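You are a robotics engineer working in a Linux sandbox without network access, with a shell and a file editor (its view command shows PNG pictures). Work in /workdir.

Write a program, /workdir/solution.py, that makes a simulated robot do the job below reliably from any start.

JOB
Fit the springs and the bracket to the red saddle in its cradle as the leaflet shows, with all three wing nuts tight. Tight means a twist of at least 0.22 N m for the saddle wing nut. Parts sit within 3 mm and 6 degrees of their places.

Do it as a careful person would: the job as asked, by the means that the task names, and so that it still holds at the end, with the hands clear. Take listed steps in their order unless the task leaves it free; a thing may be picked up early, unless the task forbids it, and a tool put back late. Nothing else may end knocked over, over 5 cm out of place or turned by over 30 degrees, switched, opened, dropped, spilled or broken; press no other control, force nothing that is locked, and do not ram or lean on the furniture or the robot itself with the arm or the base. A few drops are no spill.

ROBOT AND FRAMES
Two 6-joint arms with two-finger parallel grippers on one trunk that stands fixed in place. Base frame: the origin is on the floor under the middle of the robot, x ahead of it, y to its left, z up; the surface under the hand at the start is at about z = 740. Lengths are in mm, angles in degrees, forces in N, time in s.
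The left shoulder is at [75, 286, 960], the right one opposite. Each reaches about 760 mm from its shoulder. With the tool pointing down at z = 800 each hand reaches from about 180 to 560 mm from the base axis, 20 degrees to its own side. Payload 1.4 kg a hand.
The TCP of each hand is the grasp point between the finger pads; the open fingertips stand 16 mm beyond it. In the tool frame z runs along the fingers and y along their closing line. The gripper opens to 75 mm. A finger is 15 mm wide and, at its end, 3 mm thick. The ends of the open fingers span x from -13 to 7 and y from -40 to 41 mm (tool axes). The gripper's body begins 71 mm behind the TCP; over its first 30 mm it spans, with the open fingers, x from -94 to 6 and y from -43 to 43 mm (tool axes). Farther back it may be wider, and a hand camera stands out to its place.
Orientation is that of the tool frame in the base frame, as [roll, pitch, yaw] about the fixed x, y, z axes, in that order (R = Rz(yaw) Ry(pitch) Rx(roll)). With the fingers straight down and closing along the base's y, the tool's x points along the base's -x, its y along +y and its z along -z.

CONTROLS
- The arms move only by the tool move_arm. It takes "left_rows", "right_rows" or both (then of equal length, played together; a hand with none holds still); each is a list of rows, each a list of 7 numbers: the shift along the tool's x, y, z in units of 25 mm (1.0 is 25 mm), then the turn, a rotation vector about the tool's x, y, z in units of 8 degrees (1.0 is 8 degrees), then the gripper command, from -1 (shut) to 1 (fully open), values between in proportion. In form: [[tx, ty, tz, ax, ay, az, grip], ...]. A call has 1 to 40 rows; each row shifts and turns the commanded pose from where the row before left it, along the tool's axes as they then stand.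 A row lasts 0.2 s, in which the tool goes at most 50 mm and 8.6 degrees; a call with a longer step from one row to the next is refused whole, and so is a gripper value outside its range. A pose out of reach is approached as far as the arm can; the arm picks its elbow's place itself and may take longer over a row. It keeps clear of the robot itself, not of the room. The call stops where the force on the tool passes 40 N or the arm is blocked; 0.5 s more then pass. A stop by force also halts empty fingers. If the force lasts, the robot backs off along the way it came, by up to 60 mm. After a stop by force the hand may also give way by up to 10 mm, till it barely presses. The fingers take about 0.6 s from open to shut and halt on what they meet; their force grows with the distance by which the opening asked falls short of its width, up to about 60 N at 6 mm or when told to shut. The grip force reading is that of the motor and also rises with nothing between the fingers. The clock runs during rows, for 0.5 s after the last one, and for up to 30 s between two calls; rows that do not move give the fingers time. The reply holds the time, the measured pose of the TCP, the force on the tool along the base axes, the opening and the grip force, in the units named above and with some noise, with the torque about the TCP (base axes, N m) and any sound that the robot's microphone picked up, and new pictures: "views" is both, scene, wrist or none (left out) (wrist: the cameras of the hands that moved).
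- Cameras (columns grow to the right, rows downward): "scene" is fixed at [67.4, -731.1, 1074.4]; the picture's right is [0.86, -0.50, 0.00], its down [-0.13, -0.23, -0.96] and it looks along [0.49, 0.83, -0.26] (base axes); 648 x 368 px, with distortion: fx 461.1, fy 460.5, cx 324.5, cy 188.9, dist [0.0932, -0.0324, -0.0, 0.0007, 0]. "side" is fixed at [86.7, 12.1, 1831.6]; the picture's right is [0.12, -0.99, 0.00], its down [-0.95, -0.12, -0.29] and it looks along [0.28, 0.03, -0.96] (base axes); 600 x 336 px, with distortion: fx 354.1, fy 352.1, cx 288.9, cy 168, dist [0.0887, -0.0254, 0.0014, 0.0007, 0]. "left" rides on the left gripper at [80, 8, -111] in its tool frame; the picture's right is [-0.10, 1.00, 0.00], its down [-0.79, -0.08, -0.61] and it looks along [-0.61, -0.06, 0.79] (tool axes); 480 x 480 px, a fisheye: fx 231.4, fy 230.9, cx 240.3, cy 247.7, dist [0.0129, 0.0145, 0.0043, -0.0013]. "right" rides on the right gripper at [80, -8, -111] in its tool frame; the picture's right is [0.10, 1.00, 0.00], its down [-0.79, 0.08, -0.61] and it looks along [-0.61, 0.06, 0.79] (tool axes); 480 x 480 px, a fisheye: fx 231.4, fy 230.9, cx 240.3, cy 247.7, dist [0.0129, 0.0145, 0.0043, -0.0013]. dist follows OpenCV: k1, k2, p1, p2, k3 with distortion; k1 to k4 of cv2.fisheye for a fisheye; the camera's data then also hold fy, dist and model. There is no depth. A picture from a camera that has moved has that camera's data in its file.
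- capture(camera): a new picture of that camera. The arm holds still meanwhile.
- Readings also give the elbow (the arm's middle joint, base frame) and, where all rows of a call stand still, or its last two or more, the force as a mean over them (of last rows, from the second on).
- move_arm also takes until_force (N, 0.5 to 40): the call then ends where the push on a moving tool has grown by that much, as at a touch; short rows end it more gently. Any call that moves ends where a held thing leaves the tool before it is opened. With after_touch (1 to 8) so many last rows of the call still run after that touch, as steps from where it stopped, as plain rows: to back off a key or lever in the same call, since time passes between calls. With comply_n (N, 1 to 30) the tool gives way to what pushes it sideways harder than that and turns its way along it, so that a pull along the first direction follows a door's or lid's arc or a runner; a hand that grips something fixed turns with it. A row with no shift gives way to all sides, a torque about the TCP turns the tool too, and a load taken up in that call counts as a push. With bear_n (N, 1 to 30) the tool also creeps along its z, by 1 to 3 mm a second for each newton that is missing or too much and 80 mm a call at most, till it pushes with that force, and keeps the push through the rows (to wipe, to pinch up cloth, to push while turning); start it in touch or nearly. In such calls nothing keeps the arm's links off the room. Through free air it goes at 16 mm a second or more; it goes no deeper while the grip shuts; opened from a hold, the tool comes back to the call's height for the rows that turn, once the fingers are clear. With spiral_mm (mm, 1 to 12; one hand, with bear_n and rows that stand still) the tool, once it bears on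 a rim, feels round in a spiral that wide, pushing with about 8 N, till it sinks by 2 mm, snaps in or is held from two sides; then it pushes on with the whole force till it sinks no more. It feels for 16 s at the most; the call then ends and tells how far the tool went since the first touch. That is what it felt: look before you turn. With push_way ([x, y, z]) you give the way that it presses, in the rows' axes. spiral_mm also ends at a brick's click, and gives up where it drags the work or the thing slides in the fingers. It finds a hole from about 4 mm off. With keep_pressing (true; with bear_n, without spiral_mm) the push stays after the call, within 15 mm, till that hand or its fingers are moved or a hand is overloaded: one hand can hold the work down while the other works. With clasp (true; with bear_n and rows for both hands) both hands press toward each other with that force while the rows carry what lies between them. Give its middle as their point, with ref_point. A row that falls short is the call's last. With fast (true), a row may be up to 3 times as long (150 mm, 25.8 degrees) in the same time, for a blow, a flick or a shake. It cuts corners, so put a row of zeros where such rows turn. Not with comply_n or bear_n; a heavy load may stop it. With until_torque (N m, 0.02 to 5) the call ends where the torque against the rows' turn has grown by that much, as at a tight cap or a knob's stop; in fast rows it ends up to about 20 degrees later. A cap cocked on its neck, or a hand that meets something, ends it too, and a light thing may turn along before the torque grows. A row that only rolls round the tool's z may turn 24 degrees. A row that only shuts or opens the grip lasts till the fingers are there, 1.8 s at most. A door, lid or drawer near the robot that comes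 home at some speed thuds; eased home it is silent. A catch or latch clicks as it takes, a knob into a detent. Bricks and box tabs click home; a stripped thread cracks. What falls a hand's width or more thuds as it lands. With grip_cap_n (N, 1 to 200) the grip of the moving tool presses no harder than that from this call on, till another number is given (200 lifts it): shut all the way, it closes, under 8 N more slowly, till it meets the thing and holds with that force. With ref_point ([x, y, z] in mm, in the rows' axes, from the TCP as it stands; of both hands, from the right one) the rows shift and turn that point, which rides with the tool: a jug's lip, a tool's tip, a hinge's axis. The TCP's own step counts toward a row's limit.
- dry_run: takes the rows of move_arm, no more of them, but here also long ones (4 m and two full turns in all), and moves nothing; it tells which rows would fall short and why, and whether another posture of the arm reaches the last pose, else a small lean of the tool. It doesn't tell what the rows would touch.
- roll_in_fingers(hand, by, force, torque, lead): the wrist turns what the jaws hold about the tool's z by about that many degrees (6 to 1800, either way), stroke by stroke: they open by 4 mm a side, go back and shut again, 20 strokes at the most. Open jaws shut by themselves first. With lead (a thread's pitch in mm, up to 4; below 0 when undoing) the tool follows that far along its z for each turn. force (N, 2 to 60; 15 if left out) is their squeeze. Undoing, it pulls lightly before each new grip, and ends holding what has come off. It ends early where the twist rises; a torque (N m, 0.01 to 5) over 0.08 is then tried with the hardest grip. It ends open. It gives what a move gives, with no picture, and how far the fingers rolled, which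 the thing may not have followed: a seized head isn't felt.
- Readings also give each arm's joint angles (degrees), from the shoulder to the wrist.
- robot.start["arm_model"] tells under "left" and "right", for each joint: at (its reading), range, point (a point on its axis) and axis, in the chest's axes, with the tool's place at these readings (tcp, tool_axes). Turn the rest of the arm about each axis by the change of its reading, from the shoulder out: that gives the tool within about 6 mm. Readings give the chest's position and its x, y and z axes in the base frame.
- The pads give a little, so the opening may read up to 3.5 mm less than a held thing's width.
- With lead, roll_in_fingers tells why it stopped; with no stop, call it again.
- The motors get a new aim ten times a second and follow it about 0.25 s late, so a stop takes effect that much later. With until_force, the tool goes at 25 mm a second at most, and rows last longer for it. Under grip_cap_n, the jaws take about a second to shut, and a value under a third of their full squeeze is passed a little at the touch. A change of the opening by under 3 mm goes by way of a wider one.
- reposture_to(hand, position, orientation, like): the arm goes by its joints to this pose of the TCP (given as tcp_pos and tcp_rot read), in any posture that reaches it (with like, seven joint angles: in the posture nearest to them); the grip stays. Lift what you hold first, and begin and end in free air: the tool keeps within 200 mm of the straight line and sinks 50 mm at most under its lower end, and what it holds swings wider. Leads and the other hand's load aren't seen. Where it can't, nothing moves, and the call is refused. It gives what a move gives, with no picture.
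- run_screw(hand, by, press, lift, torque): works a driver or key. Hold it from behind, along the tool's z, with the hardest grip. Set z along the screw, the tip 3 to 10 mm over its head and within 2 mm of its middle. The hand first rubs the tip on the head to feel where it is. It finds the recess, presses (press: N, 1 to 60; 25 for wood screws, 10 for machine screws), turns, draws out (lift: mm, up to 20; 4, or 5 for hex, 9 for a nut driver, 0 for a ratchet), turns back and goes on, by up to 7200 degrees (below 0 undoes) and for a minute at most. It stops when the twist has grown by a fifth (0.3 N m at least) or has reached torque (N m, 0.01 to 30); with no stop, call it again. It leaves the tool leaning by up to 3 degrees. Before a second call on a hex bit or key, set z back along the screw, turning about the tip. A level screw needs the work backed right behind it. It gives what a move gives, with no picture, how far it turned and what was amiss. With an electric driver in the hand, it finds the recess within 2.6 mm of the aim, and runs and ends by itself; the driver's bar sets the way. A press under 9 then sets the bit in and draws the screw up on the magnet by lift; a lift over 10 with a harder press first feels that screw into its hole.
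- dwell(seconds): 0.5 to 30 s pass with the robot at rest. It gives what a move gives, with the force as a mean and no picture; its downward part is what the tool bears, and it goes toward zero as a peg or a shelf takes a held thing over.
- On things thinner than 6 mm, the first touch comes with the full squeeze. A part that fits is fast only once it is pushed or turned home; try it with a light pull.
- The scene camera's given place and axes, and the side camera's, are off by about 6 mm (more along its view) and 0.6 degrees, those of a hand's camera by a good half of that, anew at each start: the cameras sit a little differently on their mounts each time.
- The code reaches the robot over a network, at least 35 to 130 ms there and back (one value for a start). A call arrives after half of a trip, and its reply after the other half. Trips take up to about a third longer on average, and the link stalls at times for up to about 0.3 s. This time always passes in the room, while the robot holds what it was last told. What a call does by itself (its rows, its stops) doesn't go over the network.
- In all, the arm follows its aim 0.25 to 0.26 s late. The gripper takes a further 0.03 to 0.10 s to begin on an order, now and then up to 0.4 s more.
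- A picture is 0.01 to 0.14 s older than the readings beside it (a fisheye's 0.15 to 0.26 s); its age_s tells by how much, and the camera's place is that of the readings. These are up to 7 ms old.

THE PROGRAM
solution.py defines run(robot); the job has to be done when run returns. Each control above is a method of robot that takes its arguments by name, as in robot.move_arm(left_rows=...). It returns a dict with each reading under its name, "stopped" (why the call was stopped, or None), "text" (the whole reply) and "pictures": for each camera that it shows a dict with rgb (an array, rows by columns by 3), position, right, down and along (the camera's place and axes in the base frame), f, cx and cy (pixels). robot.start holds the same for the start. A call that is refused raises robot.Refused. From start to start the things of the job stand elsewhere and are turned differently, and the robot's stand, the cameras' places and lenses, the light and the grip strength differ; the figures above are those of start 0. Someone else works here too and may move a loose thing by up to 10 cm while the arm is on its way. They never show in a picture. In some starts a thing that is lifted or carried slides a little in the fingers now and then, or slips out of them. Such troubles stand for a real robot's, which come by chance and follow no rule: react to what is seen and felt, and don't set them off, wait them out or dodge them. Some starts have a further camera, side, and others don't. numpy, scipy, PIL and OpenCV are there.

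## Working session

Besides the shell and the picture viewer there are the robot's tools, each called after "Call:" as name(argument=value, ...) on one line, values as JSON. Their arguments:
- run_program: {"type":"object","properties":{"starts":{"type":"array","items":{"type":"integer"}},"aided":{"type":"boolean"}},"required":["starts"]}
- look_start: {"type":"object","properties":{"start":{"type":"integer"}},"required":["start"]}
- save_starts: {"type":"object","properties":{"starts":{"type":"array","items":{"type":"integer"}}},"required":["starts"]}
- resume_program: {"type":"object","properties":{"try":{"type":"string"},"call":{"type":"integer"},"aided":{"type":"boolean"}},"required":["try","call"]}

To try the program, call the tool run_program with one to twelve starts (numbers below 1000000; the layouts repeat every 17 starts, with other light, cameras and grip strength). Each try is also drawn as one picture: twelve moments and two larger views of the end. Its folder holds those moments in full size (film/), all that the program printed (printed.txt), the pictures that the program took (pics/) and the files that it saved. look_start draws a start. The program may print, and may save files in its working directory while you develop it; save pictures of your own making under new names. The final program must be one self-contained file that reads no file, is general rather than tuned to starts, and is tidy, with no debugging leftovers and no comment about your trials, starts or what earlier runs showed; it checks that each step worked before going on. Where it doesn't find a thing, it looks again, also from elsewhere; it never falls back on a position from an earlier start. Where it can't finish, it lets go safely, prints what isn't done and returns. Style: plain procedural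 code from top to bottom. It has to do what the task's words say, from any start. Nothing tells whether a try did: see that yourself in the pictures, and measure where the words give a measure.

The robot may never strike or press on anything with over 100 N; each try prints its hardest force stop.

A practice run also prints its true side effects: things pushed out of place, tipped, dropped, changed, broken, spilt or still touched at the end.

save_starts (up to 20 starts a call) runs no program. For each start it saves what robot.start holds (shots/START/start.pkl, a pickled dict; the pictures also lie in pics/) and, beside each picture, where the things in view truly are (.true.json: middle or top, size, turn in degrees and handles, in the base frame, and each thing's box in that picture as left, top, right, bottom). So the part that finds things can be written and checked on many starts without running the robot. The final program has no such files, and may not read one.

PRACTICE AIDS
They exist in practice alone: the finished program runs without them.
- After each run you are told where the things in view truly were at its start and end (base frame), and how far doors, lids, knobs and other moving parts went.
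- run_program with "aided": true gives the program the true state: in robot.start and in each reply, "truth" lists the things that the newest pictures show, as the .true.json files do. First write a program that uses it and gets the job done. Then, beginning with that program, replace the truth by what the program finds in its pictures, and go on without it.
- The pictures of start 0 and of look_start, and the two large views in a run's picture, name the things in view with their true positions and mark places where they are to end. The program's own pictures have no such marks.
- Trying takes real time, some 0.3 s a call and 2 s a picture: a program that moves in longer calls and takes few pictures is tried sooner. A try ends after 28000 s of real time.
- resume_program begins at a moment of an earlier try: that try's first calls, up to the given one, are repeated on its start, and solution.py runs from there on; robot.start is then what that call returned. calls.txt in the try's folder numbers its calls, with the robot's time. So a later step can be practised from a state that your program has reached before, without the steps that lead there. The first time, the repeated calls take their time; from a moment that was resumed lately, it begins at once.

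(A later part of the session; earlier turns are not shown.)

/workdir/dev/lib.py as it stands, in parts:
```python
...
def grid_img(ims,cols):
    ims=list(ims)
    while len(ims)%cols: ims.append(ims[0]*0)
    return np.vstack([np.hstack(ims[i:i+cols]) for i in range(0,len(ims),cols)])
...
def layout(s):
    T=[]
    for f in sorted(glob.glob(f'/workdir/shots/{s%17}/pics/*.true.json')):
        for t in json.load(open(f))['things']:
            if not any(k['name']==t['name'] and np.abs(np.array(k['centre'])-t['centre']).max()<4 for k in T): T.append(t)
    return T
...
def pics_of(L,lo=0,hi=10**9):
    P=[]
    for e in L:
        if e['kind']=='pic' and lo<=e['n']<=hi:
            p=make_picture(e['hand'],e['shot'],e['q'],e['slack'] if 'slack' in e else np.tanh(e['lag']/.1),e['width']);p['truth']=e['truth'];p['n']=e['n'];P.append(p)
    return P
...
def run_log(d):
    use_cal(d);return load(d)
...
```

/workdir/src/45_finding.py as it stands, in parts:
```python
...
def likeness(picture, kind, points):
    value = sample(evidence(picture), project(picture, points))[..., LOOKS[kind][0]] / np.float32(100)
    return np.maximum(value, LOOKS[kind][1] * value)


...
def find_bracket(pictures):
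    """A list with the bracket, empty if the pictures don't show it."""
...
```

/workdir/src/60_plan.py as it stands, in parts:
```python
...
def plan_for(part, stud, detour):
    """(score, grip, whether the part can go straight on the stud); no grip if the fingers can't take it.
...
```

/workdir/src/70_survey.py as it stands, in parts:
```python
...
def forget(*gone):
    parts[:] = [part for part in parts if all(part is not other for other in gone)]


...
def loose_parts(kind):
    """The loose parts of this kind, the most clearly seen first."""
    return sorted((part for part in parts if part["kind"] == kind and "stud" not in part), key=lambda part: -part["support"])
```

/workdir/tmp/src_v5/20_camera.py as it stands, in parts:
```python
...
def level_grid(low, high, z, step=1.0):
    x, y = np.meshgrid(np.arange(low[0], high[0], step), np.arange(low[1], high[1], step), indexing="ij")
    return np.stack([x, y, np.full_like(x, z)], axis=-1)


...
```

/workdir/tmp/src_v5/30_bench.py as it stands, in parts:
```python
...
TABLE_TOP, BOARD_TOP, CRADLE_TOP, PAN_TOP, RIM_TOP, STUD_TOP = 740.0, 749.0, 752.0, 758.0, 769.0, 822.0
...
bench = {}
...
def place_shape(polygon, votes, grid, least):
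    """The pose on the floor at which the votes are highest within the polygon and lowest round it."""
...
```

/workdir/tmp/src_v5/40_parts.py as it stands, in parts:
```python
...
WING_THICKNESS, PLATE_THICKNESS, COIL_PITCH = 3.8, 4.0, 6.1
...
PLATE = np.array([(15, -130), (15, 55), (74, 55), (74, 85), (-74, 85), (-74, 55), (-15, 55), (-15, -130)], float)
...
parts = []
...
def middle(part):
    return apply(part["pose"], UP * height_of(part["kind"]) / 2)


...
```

```bash
cd /workdir; sed -n '66,125p' runs/017_start264/log.txt | grep -v "saddle \[" | cut -c1-150; echo; sed -n '24,62p' runs/017_start267/log.txt | cut -c1-150
```

```text
[151 369]   lifted [-1.55 -0.18 24.28] [-2.4 -0.7 -0.2] 28.80
[152 369]   spot pad [-0.43 -0.24 -0.66] [-0.  0. -0.] sup 0.77 TRUE [-4, 1, 1] z772 t1/1
[152 369] PUT ON pad 2 3.47 [ 34.58  54.67  56.11  56.1  -17.59 -46.67]
[155 376]   spot pad [-0.14  0.11  0.44] [-0.  0.  0.] sup 0.73 TRUE [-2, -1, 0] z828 t24/24
[159 382]   landed [ 6.85 -0.24 -2.11] [-1.5 -0.8  3.7] trim [ 0.01  0.08 -0.07  0.04 -0.1   0.06]
[160 390]   level [-11.25   7.05   0.42] [-1.4 -2.1  2.9]
[160 390]   RETRY
[164 395]   spot pad [-0.14  0.02 -0.  ] [-0.  0.  0.] sup 0.70 TRUE [-2, -1, -1] z827 t24/24
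[167 400]   landed [ 4.82 -0.09 -1.85] [-0.6 -1.5  2. ] trim [-0.09  0.03 -0.13  0.13 -0.16 -0.06]
[168 408]   level [-13.25   0.28   0.45] [-0.1  0.   3.8]
[168 408]   RETRY
[172 413]   spot pad [ 0.01 -0.   -0.01] [-0.  0.  0.] sup 0.73 TRUE [-2, -1, 0] z827 t24/24
[177 420]   landed [ 7.99  2.13 -2.93] [-2.1 -1.2  2. ] trim [-0.13 -0.01  0.02 -0.16 -0.2  -0.09]
[178 428]   level [-5.64  4.64 -0.26] [-1.1 -0.3  3.4]
[179 430]   sunk [ 6.75  3.13 -0.52] [-1.  -0.1  6.2]
[179 430]   RETRY
[183 435]   spot pad [ 0.03 -0.    0.01] [-0.  0.  0.] sup 0.68 TRUE [-1, -1, -1] z828 t24/24
[186 440]   landed [ 6.51 -2.91 -2.09] [-1.6 -0.4  1.4] trim [-0.21  0.05 -0.22  0.01 -0.26 -0.28]
[187 448]   level [-13.37  -1.47   0.3 ] [-3.4 -1.2  2.6]
[187 448]   RETRY
[191 453]   spot pad [-0.06  0.01 -0.01] [-0.  0.  0.] sup 0.68 TRUE [-1, 0, 0] z826 t24/24
[195 458]   landed [ 9.57 -0.2  -3.44] [0.4 0.5 1.6] trim [-0.07 -0.31 -0.04  0.15 -0.24 -0.23]
[196 466]   level [-9.51 -1.39  0.43] [-3.2 -0.9  2.9]
[197 469]   sunk [ 1.99  7.78 -0.04] [-1.2 -0.9  2.6]
[197 469]   RETRY
[201 474]   spot pad [ 0.04 -0.01 -0.  ] [-0.  0.  0.] sup 0.66 TRUE [-2, -1, 0] z829 t24/24
[205 479]   landed [ 4.06 -0.7  -1.48] [-2.9 -1.6  2.5] trim [-0.17  0.18 -0.58  0.63 -0.33 -0.2 ]
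[206 487]   level [-15.02   4.24   1.09] [2.  0.1 3.4]
[206 487]   RETRY
[208 490] SET DOWN pad [339.43 -96.97 767.16] [ 31.22  32.15 115.34  29.69 -23.3  -76.22]
[212 499]   set [338.24 -91.48 748.55] 0.34 [0.2 0.5 2.8]
[215 503] LOOK [338.26 -91.45 755.05]
[224 529]   found pad [335.59 -94.45 755.5 ] tilt 0.00 sup 0.48 area 569.66
[224 529]   found washer [ 368.56 -114.3   750.  ] tilt 0.00 sup 0.57 area 143.23
[224 529]   found spacer [ 445.96 -155.49  770.64] tilt 68.69 sup 0.34 area 212.61
[224 529] PLAN pad 2 [335.59 -94.45 755.5 ] tilt 0.00 right grip 10.80 lean -5.00 w 32 True 13.23
[226 546]   spot pad [0.58 0.28 0.04] [ 0.  0. -0.] sup 0.74 TRUE [-2, 0, -1] z749 t0/0
[230 552]   down [ 0.66 -0.06  0.14] [-1.1 -1.2  5.4] trim [-0.08  0.11 -0.42  0.32 -0.22 -0.04]
[232 554]   shut 30.40 32 [0.69 0.18 0.3 ] [-0.8  0.5  0.1]
[233 556]   lifted [-0.49 -0.95 28.76] [ 0.   0.4 -0.9] 30.40
[234 556]   spot pad [-0.09  0.14 -0.09] [ 0.  0. -0.] sup 0.82 TRUE [-2, 1, 1] z778 t1/1
[234 556] PUT ON pad 2 2.44 [ 30.8   60.29  47.27  74.17  -6.35 107.11]
[238 564]   spot pad [ 0.19 -0.33  0.03] [0. 0. 0.] sup 0.80 TRUE [-2, 2, 1] z829 t24/24
[241 569]   landed [ 6.83 -0.27 -2.55] [ 0.6 -1.3  2.5] trim [ 0.02  0.23 -0.6   0.55 -0.22 -0.03]
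[242 577]   level [-6.75  1.27 -0.06] [ 0.9 -0.3  3.9]
[243 579]   sunk [ 1.34  5.47 -0.43] [ 0.7 -1.3  4.8]
[243 579]   RETRY
[247 584]   spot pad [-0.05 -0.07  0.  ] [0. 0. 0.] sup 0.73 TRUE [-2, 1, 1] z827 t24/24
[250 588]   landed [ 5.55 -0.77 -2.2 ] [-0.9 -0.7  2.6] trim [-0.07 -0.1  -0.16  0.14 -0.25 -0.04]
[251 597]   level [-4.31 -1.04 -9.56] [-0.3  0.  -0.1]
[252 598]   sunk [ -0.3    2.09 -13.96] [-0.4  0.1  0.2]
[253 601]   lowered [0.71 2.06 1.76] [-0.5 -0.5  0.1] 30.40

[86 237]   lifted [-0.35  0.47 24.32] [ 0.8 -0.3 -0.7] 30.70
[87 237]   spot pad [ 0.12 -0.68  0.02] [-0. -0.  0.] sup 0.55 TRUE [-3, 0, -1] z771 t0/0
[87 237] PUT ON pad 0 0.87 [39.38 68.23 35.92 32.7   2.14  2.4 ]
[91 247]   spot pad [-0.13  0.17 -0.09] [-0.  0.  0.] sup 0.52 TRUE [-3, -1, -4] z823 t23/24
[91 247]   saddle [ 0.45 -0.33  0.22] 0.14 sup 0.23
[96 254]   landed [ 5.89 -0.13 -0.91] [-0.1  0.5  1. ] trim [-0.01 -0.27 -0.09 -0.25  0.07 -0.02]
[97 262]   level [-8.16  4.3   0.45] [1.  0.9 0.6]
[98 264]   sunk [ 7.8   3.81 -0.46] [-3.8 -2.7  3.4]
[98 264]   RETRY
[102 269]   spot pad [-0.07  0.09 -0.03] [-0.  0.  0.] sup 0.48 TRUE [-2, -1, -2] z827 t24/24
[102 269]   saddle [-0.75 -2.03 -0.73] 0.34 sup 0.55
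[105 274]   landed [ 5.22  0.39 -0.75] [-0.4 -1.1  1.6] trim [ 0.04 -0.2  -0.17 -0.25  0.14  0.08]
[106 282]   level [-11.16   2.44   1.4 ] [-1.  -0.4  1.6]
[106 282]   RETRY
[110 287]   spot pad [ 0.1  -0.14  0.08] [-0.  0. -0.] sup 0.51 TRUE [-2, 0, -2] z822 t23/23
[110 287]   saddle [ 0.56 -0.11  1.06] -0.08 sup 0.44
[113 292]   landed [ 5.78  2.66 -0.94] [-0.6 -0.3  0.4] trim [-0.01 -0.22 -0.18 -0.29  0.12  0.04]
[114 300]   level [-7.24  7.55 -0.9 ] [-2.9 -2.   0.5]
[114 300]   RETRY
[118 305]   spot pad [ 0.11 -0.12 -0.13] [-0.  0.  0.] sup 0.50 TRUE [-1, 0, -1] z825 t23/23
[118 305]   saddle [ 0.45 -0.23  0.93] -0.09 sup 0.43
[124 312]   landed [ 6.3  -2.58 -1.79] [-2.4 -0.7  1.4] trim [ 0.18  0.17 -0.24 -0.09  0.01 -0.04]
[125 320]   level [-8.69 -1.86 -0.24] [1.2 1.5 2.3]
[126 323]   sunk [ 4.34  8.99 -1.24] [-1.4 -1.6  2.2]
[126 323]   RETRY
[130 328]   spot pad [-0.08  0.12 -0.12] [-0.  0.  0.] sup 0.50 TRUE [-4, -1, -3] z821 t23/23
[130 328]   saddle [-0.32 -2.49 -1.42] 0.30 sup 0.40
[133 332]   landed [ 8.61 -1.   -1.58] [-0.5  0.5  0.2] trim [ 0.09 -0.21 -0.1  -0.31 -0.05 -0.02]
[134 340]   level [-7.45  2.99  1.81] [1.1 1.2 1.4]
[135 343]   sunk [5.46 3.32 1.14] [-2.1 -2.5  1.7]
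[135 343]   RETRY
[139 348]   spot pad [-0.08  0.09  0.06] [-0.  0.  0.] sup 0.49 TRUE [-1, 0, -1] z824 t23/23
[139 348]   saddle [ 1.8  -0.14  0.85] 0.05 sup 0.24
[142 353]   landed [ 3.11 -0.34 -1.72] [ 0.1 -0.2  0.2] trim [ 0.06 -0.06  0.   -0.21  0.13  0.04]
[143 361]   level [ -1.12   2.82 -14.58] [-4.8 -2.7 -0.3]
[144 362]   sunk [  0.98  -0.31 -14.86] [-2.  -1.4  0.5]
[145 365]   lowered [1.3  0.57 1.98] [ 0.  -0.3  0.1] 30.70
[153 378]   saddle [ 1.45 -0.73  1.01] 0.39 sup 0.54
[153 378]   saddle [0.5  0.46 0.26] 0.42 sup 0.53
```

```bash
cd /workdir; sed -n '64,80p;108,114p;130,146p' runs/017_start268/log.txt | cut -c1-150; echo; sed -n '1,2p;204,226p' runs/017_start263/log.txt | cut -c1-150
```

```text
[161 401]   seat pad [-0.49  0.15 -0.49] tilt 1.65 sup 0.55 TRUE [-2, -1, 0] z758 t0/0
[161 401] FITTED pad 1 1.73 TRUE [-2, -1, 0] z758 t0/0
[161 401] PLAN pad 2 [ 719.69 -130.27  746.5 ] tilt 0.00
[161 401] RAKE pad [ 719.69 -130.27  746.5 ] [ 10.03  79.49  47.24   5.15 -35.3  -86.71] [12.22 17.08 -2.26] tilt 57.50
[168 425]   landed [2.25 0.09 5.49] [-3.8  0.5  1.7]
[170 430]   raked [-21.09 -41.74  10.48] [4.8 1.2 1.8]
[174 434] LOOK [ 700.49 -157.11  746.5 ]
[183 457]   found pad [ 707.01 -157.15  746.5 ] tilt 0.00 sup 0.37 area 506.06
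[183 457] PLAN pad 2 [ 707.01 -157.15  746.5 ] tilt 0.00
[183 457] RAKE pad [ 707.01 -157.15  746.5 ] [ 8.29 71.85 65.92 -9.91 -2.24 88.46] [17.58  3.88 -1.03] tilt 52.50
[187 475]   landed [1.77 0.4  4.07] [-1.6 -0.6  0.2]
[189 480]   raked [-48.32 -10.17   3.86] [2.9 1.3 1. ]
[193 484] LOOK [ 674.79 -164.27  746.5 ]
[202 511]   found pad [ 706.9 -156.6  746.5] tilt 0.00 sup 0.51 area 429.09
[202 511] PLAN pad 2 [ 706.9 -156.6  746.5] tilt 0.00
[202 511] RAKE pad [ 706.9 -156.6  746.5] [ 8.38 72.23 62.78 -4.64 -2.11 88.33] [17.57  3.9  -1.18] tilt 50.00
[206 530]   landed [ 1.69 -0.31  3.21] [-2.3 -0.2  1.2]
[300 772]   found pad [ 706.69 -157.61  746.5 ] tilt 0.00 sup 0.44 area 421.80
[300 772] PLAN pad 2 [ 706.69 -157.61  746.5 ] tilt 0.00
[300 772] RAKE pad [ 706.69 -157.61  746.5 ] [  2.9   90.67  24.22  20.26 -29.37  64.2 ] [13.29 12.14 -1.08] tilt 52.50
[305 797]   landed [ 1.44 -0.3   3.59] [ 0.6 -0.1  0.6]
[308 804]   raked [-32.09 -34.29   4.34] [3.5 1.6 2.3]
[312 808] LOOK [ 682.32 -179.87  746.5 ]
[321 832]   found pad [ 707.23 -162.35  746.5 ] tilt 0.00 sup 0.53 area 439.93
[398 1037]   found pad [ 707.71 -163.53  746.5 ] tilt 0.00 sup 0.40 area 440.71
[398 1037] PLAN pad 2 [ 707.71 -163.53  746.5 ] tilt 0.00
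[398 1037] RAKE pad [ 707.71 -163.53  746.5 ] [11.95 75.06 46.18 18.39 14.47 76.05] [14.85 -2.11  0.5 ] tilt 42.50
[402 1052]   landed [1.9  1.57 4.93] [-1.7 -0.6  0.1]
[404 1057]   raked [-44.72   6.94   4.35] [ 1.9 -0.6  2.4]
[408 1062] LOOK [ 675.04 -158.88  746.5 ]
[417 1088]   found pad [ 714.54 -161.88  746.5 ] tilt 0.00 sup 0.57 area 513.06
[417 1088] PLAN pad 2 [ 714.54 -161.88  746.5 ] tilt 0.00 right grip 4.85 lean 45.00 w 32 False 3.91
[420 1099]   spot pad [ 0.31 -0.95  0.11] [ 0. -0.  0.] sup 0.69 TRUE [-3, 0, -1] z740 t0/0
[424 1105]   down [ 0.65 -0.12 -1.4 ] [0.8 0.5 2.7] trim [ 0.05  0.17 -0.23 -0.14 -0.01 -0.1 ]
[426 1107]   shut 29.80 32 [ 0.5  -0.16 -1.85] [-0.1 -0.3  4.9]
[427 1109]   lifted [-0.04 -0.08 28.44] [ 2.5  0.2 -1.5] 29.80
[429 1111]   spot pad [-0.17  0.09 -0.6 ] [-0.  0. -0.] sup 0.61 TRUE [-3, 0, -1] z768 t1/0
[429 1111] SET DOWN pad [430.27 -17.2  768.12] [ 30.38  39.83 111.22  -6.18 -29.33 -33.67]
[432 1121]   set [432.99 -10.14 751.58] 0.32 [-1.9 -0.5  3.9]
[435 1125] PLAN pad 2 [432.99 -10.14 758.5 ] tilt 0.00 left grip 8.42 lean 22.50 w 32 True 12.23
[438 1141]   spot pad [-0.25 -0.02  0.14] [ 0. -0.  0.] sup 0.65 TRUE [-2, 0, -1] z752 t0/0

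[63 137]   found pad [316.32  11.6  746.5 ] tilt 0.00 sup 0.72 area 566.34
[63 137]   found pad [553.6  -79.11 755.5 ] tilt 0.00 sup 0.76 area 477.71
[403 920]   seat cup [-0.7   0.53 -0.1 ] tilt 1.62 sup 0.64 TRUE [-1, 0, 1] z799 t0/0
[403 920] FITTED cup 1 1.52 TRUE [-1, 0, 1] z799 t0/0
[403 920] SEARCH bracket
[447 1016]   found nut [571.16 531.68 751.5 ] tilt 0.00 sup 0.19 area 128.80
[447 1016]   found nut [559.43 574.99 751.5 ] tilt 0.00 sup 0.23 area 107.22
[447 1016]   found nut [673.84 557.62 751.5 ] tilt 0.00 sup 0.23 area 139.35
[447 1016]   found nut [574.95 499.78 747.24] tilt 119.00 sup 0.33 area 70.45
[447 1016]   found nut [627.2  550.51 751.5 ] tilt 0.00 sup 0.36 area 63.06
[447 1016]   found nut [ 295.14 -226.65  745.59] tilt 119.62 sup 0.68 area 329.27
[447 1016]   found washer [377.37 -70.03 750.  ] tilt 0.00 sup 0.64 area 255.14
[447 1016]   found nut [569.53 608.32 747.25] tilt 118.28 sup 0.45 area 66.07
[447 1016]   found nut [ 573.67 -154.84  760.5 ] tilt 0.00 sup 0.67 area 90.36
[447 1016]   found nut [705.48 557.15 751.5 ] tilt 0.00 sup 0.18 area 43.18
[447 1016] SEARCH bracket
[495 1126]   found bracket [646.82 557.64 777.  ] tilt 0.00 sup 0.83 area None
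[495 1126] PLAN bracket 2 [646.82 557.64 777.  ] tilt 0.00 left grip 9.80 lean 40.00 w 22.40 True 12.76
[497 1140]   spot bracket [0.41 1.23 0.34] [-0.    0.    0.03] sup 0.66 TRUE [-2, 1, 0] z740 t0/0
[501 1147]   down [ 0.31 -0.51  1.13] [-1.2  0.   1.3] trim [ 0.09  0.27  0.02 -0.53  0.   -0.07]
[503 1149]   shut 21.40 22.40 [ 0.48 -0.44  1.52] [-2.3 -0.8  0. ]
[504 1151]   lifted [ 0.24 -0.16 21.04] [-2.9 -1.2 -4. ] 21.40
[505 1151]   spot bracket [-0.49 -0.37 -1.99] [0.29 0.69 0.37] sup 0.53 TRUE [-2, 1, 0] z756 t1/1
[505 1151] PUT ON bracket 2 2.90 [ -6.46  23.98 107.53  26.56  36.44  58.31]
[509 1162]   spot bracket [-0.15 -0.15  0.16] [0.11 0.08 0.14] sup 0.48 TRUE [0, 0, 0] z833 t15/15
```

```bash
cd /workdir; cat tmp/fake.txt | tail -3; tail -2 tmp/log.txt; cat dev/catch.py; python dev/catch.py 015 017 | head -48; sed -n '66,125p' runs/017_start264/log.txt | grep "saddle \["
```

```text
import sys,re;sys.path.insert(0,'dev')
from lib import *
def vec(l,i=1): return np.array(re.findall(r'\[([^\]]*)\]',l)[i].replace(',',' ').split(),float)
R=[]
for d in sorted(sum((glob.glob(f'runs/{a}*') for a in sys.argv[1:]),[])):
    cur=None
    for l in open(d+'/log.txt'):
        if 'PUT ON' in l: kind,stud=l.split()[4:6];cur=None
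        elif '  landed' in l and 'trim' in l: cur=dict(d=d[9:],n=l[1:].split()[0],kind=kind,stud=stud,land=vec(l),f=vec(l,2),ok=None,low=[]);R.append(cur)
        elif cur is None: continue
        elif '  level' in l: cur['level']=vec(l)
        elif '  sunk' in l: cur['sunk']=vec(l)
        elif '  lowered' in l: cur['low'].append(vec(l))
        elif 'RETRY' in l or 'NOT FITTED' in l: cur['ok']=False;cur=None
        elif 'FITTED' in l: cur['ok']=True;cur=None
ims=[]
for k in ('pad','cup','washer','bracket'):
    G=[r for r in R if r['kind']==k and r['ok']];F=[r for r in R if r['kind']==k and r['ok'] is False]
    print(k,len(G),len(F))
    for key in ('land','level','sunk'): a=np.array([r[key] for r in G]);print('  ',key,a.mean(0),a.std(0),a.min(0),a.max(0))
    print('   end',np.percentile([np.hypot(*r['low'][-1][:2]) for r in G if r['low']] or [0],[50,90,100]))
    for r in F: print('    ',r['d'][5:],r['n'],r['stud'],r['land'].round(1),r['f'],r['level'].round(1),r.get('sunk',np.zeros(0)).round(1),r['low'][-1].round(1) if r['low'] else '')
    ims.append(scatter([([r['land'][0] for r in S],[r['land'][2] for r in S]) for S in (G,[],F)],(-2,12),(-7,5),350,k))
    ims.append(scatter([([r['land'][0]-r['level'][0] for r in S],[r['land'][2] for r in S]) for S in (G,[],F)],(-4,14),(-7,5),350,k+' slide'))
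cv2.imwrite('tmp/a.png',grid_img(ims[::2]+ims[1::2],4))
pad 71 30
   land [ 5.47 -0.11 -1.43] [0.63 0.66 0.72] [ 3.11 -1.86 -3.12] [6.92 1.63 1.27]
   level [-2.44  0.1  -9.89] [1.48 1.59 2.26] [ -6.43  -4.12 -14.58] [ 0.87  2.82 -1.03]
   sunk [ -0.68   0.15 -14.23] [0.92 1.52 1.28] [ -2.92  -2.85 -17.39] [  1.2    3.71 -11.05]
   end [1.36 2.3  3.08]
     238 81 0 [ 5.1 -0.2 -0.6] [-1.3 -0.8  2.9] [-4.8  1.6  1. ] [ 4.3 -1.4  0.6] 
     240 85 0 [ 5.5 -0.2 -1.2] [-2.2  0.2  3.7] [-6.5 -0.4  0.7] [ 6.1 -2.3  0.1] 
     240 94 0 [ 6.2 -0.3 -1.3] [-0.9  0.1  1.5] [-6.9 -0.1  0.7] [ 6.2 -2.6  0.2] 
     240 133 1 [ 6.   1.4 -1.7] [-0.9  0.2  0. ] [-12.4  -0.7   0.5] [] 
     240 141 1 [ 5.9  0.3 -2.8] [-0.5  0.   0.4] [-12.7  -3.3  -0.6] [] 
     240 149 1 [ 4.3  3.2 -0.6] [ 0.5 -0.2  0.6] [-11.    0.8  -1.3] [] 
     242 192 2 [ 5.4  1.5 -1.9] [0.5 0.2 1. ] [ -4.8  -2.8 -11.8] [ -2.2   0.9 -18.8] [-0.9  1.2  1.4]
     247 163 2 [ 6.1  1.1 -0.9] [-0.1 -1.5  2.5] [-11.    2.4   0.8] [] 
     250 80 0 [ 5.2  1.5 -0.4] [-0.3 -0.3  1. ] [-10.   -0.6   1.7] [] 
     250 88 0 [ 4.5 -0.6 -0.2] [-0.1 -1.3  1.1] [-8.1  1.8  0.5] [8.3 3.  0.2] 
     250 97 0 [3.  2.6 0.2] [-0.7 -0.4 -0.1] [ -0.5  -1.5 -10.9] [ -0.8   0.6 -17.3] [ 0.8 -0.2  0. ]
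     250 125 0 [ 2.4 -1.8  1.4] [-0.7  0.1  0.7] [-8.1 -4.2  0.3] [4.  9.3 0.1] 
     250 134 0 [ 6.5 -2.   0.1] [0.6 0.2 1.9] [-7.9 -3.2  2. ] [4.6 7.3 1.2] 
     250 144 0 [ 7.1  1.7 -1.7] [0.4 0.2 0.7] [-6.4  1.5 -0.9] [ 6.1  1.4 -1.2] 
     250 221 1 [ 5.6  0.  -2.2] [ 0.  -1.   1.4] [-19.9  -0.1  -2.7] [] 
     250 356 2 [ 5.4 -0.3 -1.3] [-1.4  0.   3.5] [-0.8  2.5 -9.4] [  0.3  -0.6 -16.3] [ 0.4 -0.1  0.1]
     257 83 0 [ 5.9 -0.6 -1.2] [ 0.9 -0.2  1.8] [-16.9  -1.2  -2.2] [] 
     262 172 1 [ 5.9 -0.4 -1.6] [-0.1  0.8  3.7] [ -1.3   1.4 -11.2] [ -0.1  -0.4 -13.6] [ 0.3 -1.2  8. ]
     264 159 2 [ 6.8 -0.2 -2.1] [-1.5 -0.8  3.7] [-11.2   7.    0.4] [] 
     264 167 2 [ 4.8 -0.1 -1.8] [-0.6 -1.5  2. ] [-13.2   0.3   0.4] [] 
     264 177 2 [ 8.   2.1 -2.9] [-2.1 -1.2  2. ] [-5.6  4.6 -0.3] [ 6.8  3.1 -0.5] 
     264 186 2 [ 6.5 -2.9 -2.1] [-1.6 -0.4  1.4] [-13.4  -1.5   0.3] [] 
     264 195 2 [ 9.6 -0.2 -3.4] [0.4 0.5 1.6] [-9.5 -1.4  0.4] [ 2.   7.8 -0. ] 
     264 205 2 [ 4.1 -0.7 -1.5] [-2.9 -1.6  2.5] [-15.    4.2   1.1] [] 
     264 241 2 [ 6.8 -0.3 -2.6] [ 0.6 -1.3  2.5] [-6.8  1.3 -0.1] [ 1.3  5.5 -0.4] 
     267 96 0 [ 5.9 -0.1 -0.9] [-0.1  0.5  1. ] [-8.2  4.3  0.4] [ 7.8  3.8 -0.5] 
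     267 105 0 [ 5.2  0.4 -0.8] [-0.4 -1.1  1.6] [-11.2   2.4   1.4] [] 
     267 113 0 [ 5.8  2.7 -0.9] [-0.6 -0.3  0.4] [-7.2  7.6 -0.9] [] 
     267 124 0 [ 6.3 -2.6 -1.8] [-2.4 -0.7  1.4] [-8.7 -1.9 -0.2] [ 4.3  9.  -1.2] 
     267 133 0 [ 8.6 -1.  -1.6] [-0.5  0.5  0.2] [-7.4  3.   1.8] [5.5 3.3 1.1] 
cup 42 6
   land [ 4.09 -0.24 -1.76] [1.14 0.69 1.09] [ 1.13 -2.29 -3.96] [6.26 0.93 0.75]
   level [ -1.23   0.04 -11.72] [2.09 1.36 1.79] [ -5.31  -3.61 -15.02] [ 3.48  2.68 -7.84]
   sunk [ -1.07   0.37 -14.79] [1.18 1.44 1.27] [ -4.64  -2.84 -17.38] [  0.97   4.09 -11.24]
   end [1.45 2.48 4.11]
     239 444 0 [ 2.6 -0.   2.4] [-3.1 -0.2  4.7] [-7.4 -2.  -3.6] [ 7.5  1.  -6. ] [ 8.   0.9 16.9]
     239 460 0 [ 3.3 -0.3  2.1] [-3.1  0.2  7.2] [-8.  -0.6 -4.6] [ 7.9 -0.5 -6. ] [ 8.  -2.8 16.7]
     239 475 0 [0.8 0.2 2.3] [-4.4 -0.2  7.4] [-8.8 -0.6 -6.1] [ 8.6 -0.5 -7. ] [17.2 -0.2  2.2]
     256 403 1 [ 5.1 -0.6 -1.1] [0.3 0.5 1.1] [-7.1 -5.8 -1.3] [-1.5  8.9 -2.8] 
     267 405 0 [ 4.2 -0.7 -1.9] [-0.7 -0.6  0.7] [-11.5  -1.5  -6.3] [] 
     267 448 1 [ 4.8  0.4 -0.9] [ 1.2  0.3 -0.2] [-11.8  -5.1  -6. ] [] 
washer 59 2
   land [ 5.03 -0.05 -1.01] [0.74 0.85 1.16] [ 3.1  -1.81 -4.61] [7.93 2.23 1.1 ]
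[155 376]   saddle [ 1.13 -0.45 -0.12] 0.26 sup 0.65
[164 395]   saddle [ 1.23 -0.32  0.07] 0.27 sup 0.67
[172 413]   saddle [ 1.11 -0.27 -0.01] 0.22 sup 0.64
[183 435]   saddle [ 1.06 -0.32 -0.26] 0.25 sup 0.63
[191 453]   saddle [ 1.06 -0.17 -0.48] 0.20 sup 0.66
[201 474]   saddle [ 0.85  0.05 -0.37] 0.28 sup 0.68
[238 564]   saddle [ 2.11  0.59 -0.4 ] 0.49 sup 0.75
[247 584]   saddle [ 1.85  0.86 -0.53] 0.33 sup 0.74tail: cannot open 'tmp/log.txt' for reading: No such file or directory
```

```bash
cd /workdir; cat dev/trials.py; ls runs | cut -c1-3 | uniq -c | tr '\n' ' '; cat tmp/fake.txt; tail -2 tmp/log.txt
```

```text
import sys;sys.path.insert(0,'dev')
from lib import *
R=[]
for d in sorted(glob.glob('runs/%s_*'%sys.argv[1])):
    d=d[5:]
    for e in load(d):
        if e['kind']=='trial': R.append(dict(e,d=d))
        if e['kind']=='state' and R: R[-1].setdefault(e['tag'],e)
f=lambda v:'%.1f,%.1f,%.1f'%tuple(v)
      1 002       3 003      10 004       1 005       4 006      12 007       2 008       1 009       1 010       6 011       6 012      10 013      11 014      12 015       3 016      12 017       1 018 [23 0]   sunk [  0.29   1.24 -12.7 ] [0 0 0]
[24 0]   lowered [ 0.36  1.29 -0.7 ] [0 0 0] 31
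```

```bash
cd /workdir; export OMP_NUM_THREADS=1 OPENBLAS_NUM_THREADS=1; rm -f tmp/a.png; cat > tmp/t1.py <<'E'
import sys;sys.path.insert(0,'dev')
from lib import *
L=run_log('017_start268');st=[e for e in L if e['kind']=='state' and e['n']<=161][-1];parts[:]=[dict(p) for p in st['parts']];bench.update(st['bench']);bench['saddle']=bench['rest']
w=loose_parts('pad')[0];w['pose']=(np.array([707.,-157,740]),np.eye(3));print(bench['frame'][0])
print(plan_for(w,2,8.5)[0])
for o in list(parts):
    if o is not w and 'stud' not in o:
        forget(o);print(o['kind'],middle(o),plan_for(w,2,8.5)[0]);parts.append(o)
parts[:]=[w];print('none',plan_for(w,2,8.5)[0])
L=run_log('017_start263');st=[e for e in L if e['kind']=='state'][0];parts[:]=[];bench.update(st['bench'])
ims=[]
for lo,hi in ((0,64),(404,448),(448,496)):
    pictures=pics_of(L,lo,hi)
    grid = level_grid(bench["frame"][0][:2] - 280, bench["frame"][0][:2] + [300, 600], TABLE_TOP + PLATE_THICKNESS, 4.0)
    votes, seen = np.zeros(grid.shape[:2]), 0.05
    for picture in pictures:
        odd = likeness(picture, "bracket", grid)
        weight = (200 / np.linalg.norm(grid - picture["camera"][0], axis=2)) ** 4
        votes, seen = votes + weight * odd, seen + weight * (odd != 0)
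    ims.append(cv2.resize(np.uint8(128+127*votes/seen)[...,None].repeat(3,2),None,fx=2,fy=2))
    print([(t,place_shape(PLATE, votes / seen, grid, t) is not None) for t in (.3,.4,.45,.5,.55,.6,.7)],find_bracket(pictures))
print(bench['frame'][0],[t['centre'] for t in layout(263) if 'bracket' in t['name']])
cv2.imwrite('tmp/a.png',grid_img(ims,3))
E
python tmp/t1.py; cat tmp/fake.txt; tail -2 tmp/log.txt
```

```text
[516.92 141.41   0.  ]
-inf
bracket [470.39 478.78 777.  ] -inf
spring [ 607.14 -321.47  760.  ] -inf
spacer [ 539.11 -138.84  770.5 ] -inf
cup [365.65 -30.02 745.  ] -inf
cup [349.06 124.98 745.  ] -inf
spring [ 759.35 -266.55  760.  ] -inf
washer [ 535.98 -216.44  750.  ] -inf
washer [ 412.06 -157.28  750.  ] -inf
nut [ 340.58 -130.34  751.5 ] -inf
washer [ 414.27 -106.93  750.  ] -inf
nut [ 380.59 -297.21  751.5 ] -inf
nut [ 545.2  -298.82  751.5 ] -inf
nut [ 693.12 -125.27  755.15] 6.187841546819389
none 7.278522831805702
[(0.3, True), (0.4, True), (0.45, True), (0.5, False), (0.55, False), (0.6, False), (0.7, False)] []
[(0.3, True), (0.4, True), (0.45, True), (0.5, True), (0.55, False), (0.6, False), (0.7, False)] []
[(0.3, True), (0.4, True), (0.45, True), (0.5, True), (0.55, True), (0.6, False), (0.7, False)] [{'kind': 'bracket', 'pose': (array([646.82, 557.64, 740.  ]), array([[-0.05, -1.  , -0.  ],
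       [ 1.  , -0.05, -0.  ],
       [ 0.  , -0.  ,  1.  ]])), 'support': 0.8255763112341226, 'floor': 740.0, 'checked': False}]
[466.92 190.52  -0.  ] [[596.0, 503.0, 777.0]]
[370 0]   sunk [  0.3    1.24 -12.69] [0 0 0]
[371 0]   lowered [ 0.17  1.24 -1.23] [0 0 0] 21
```

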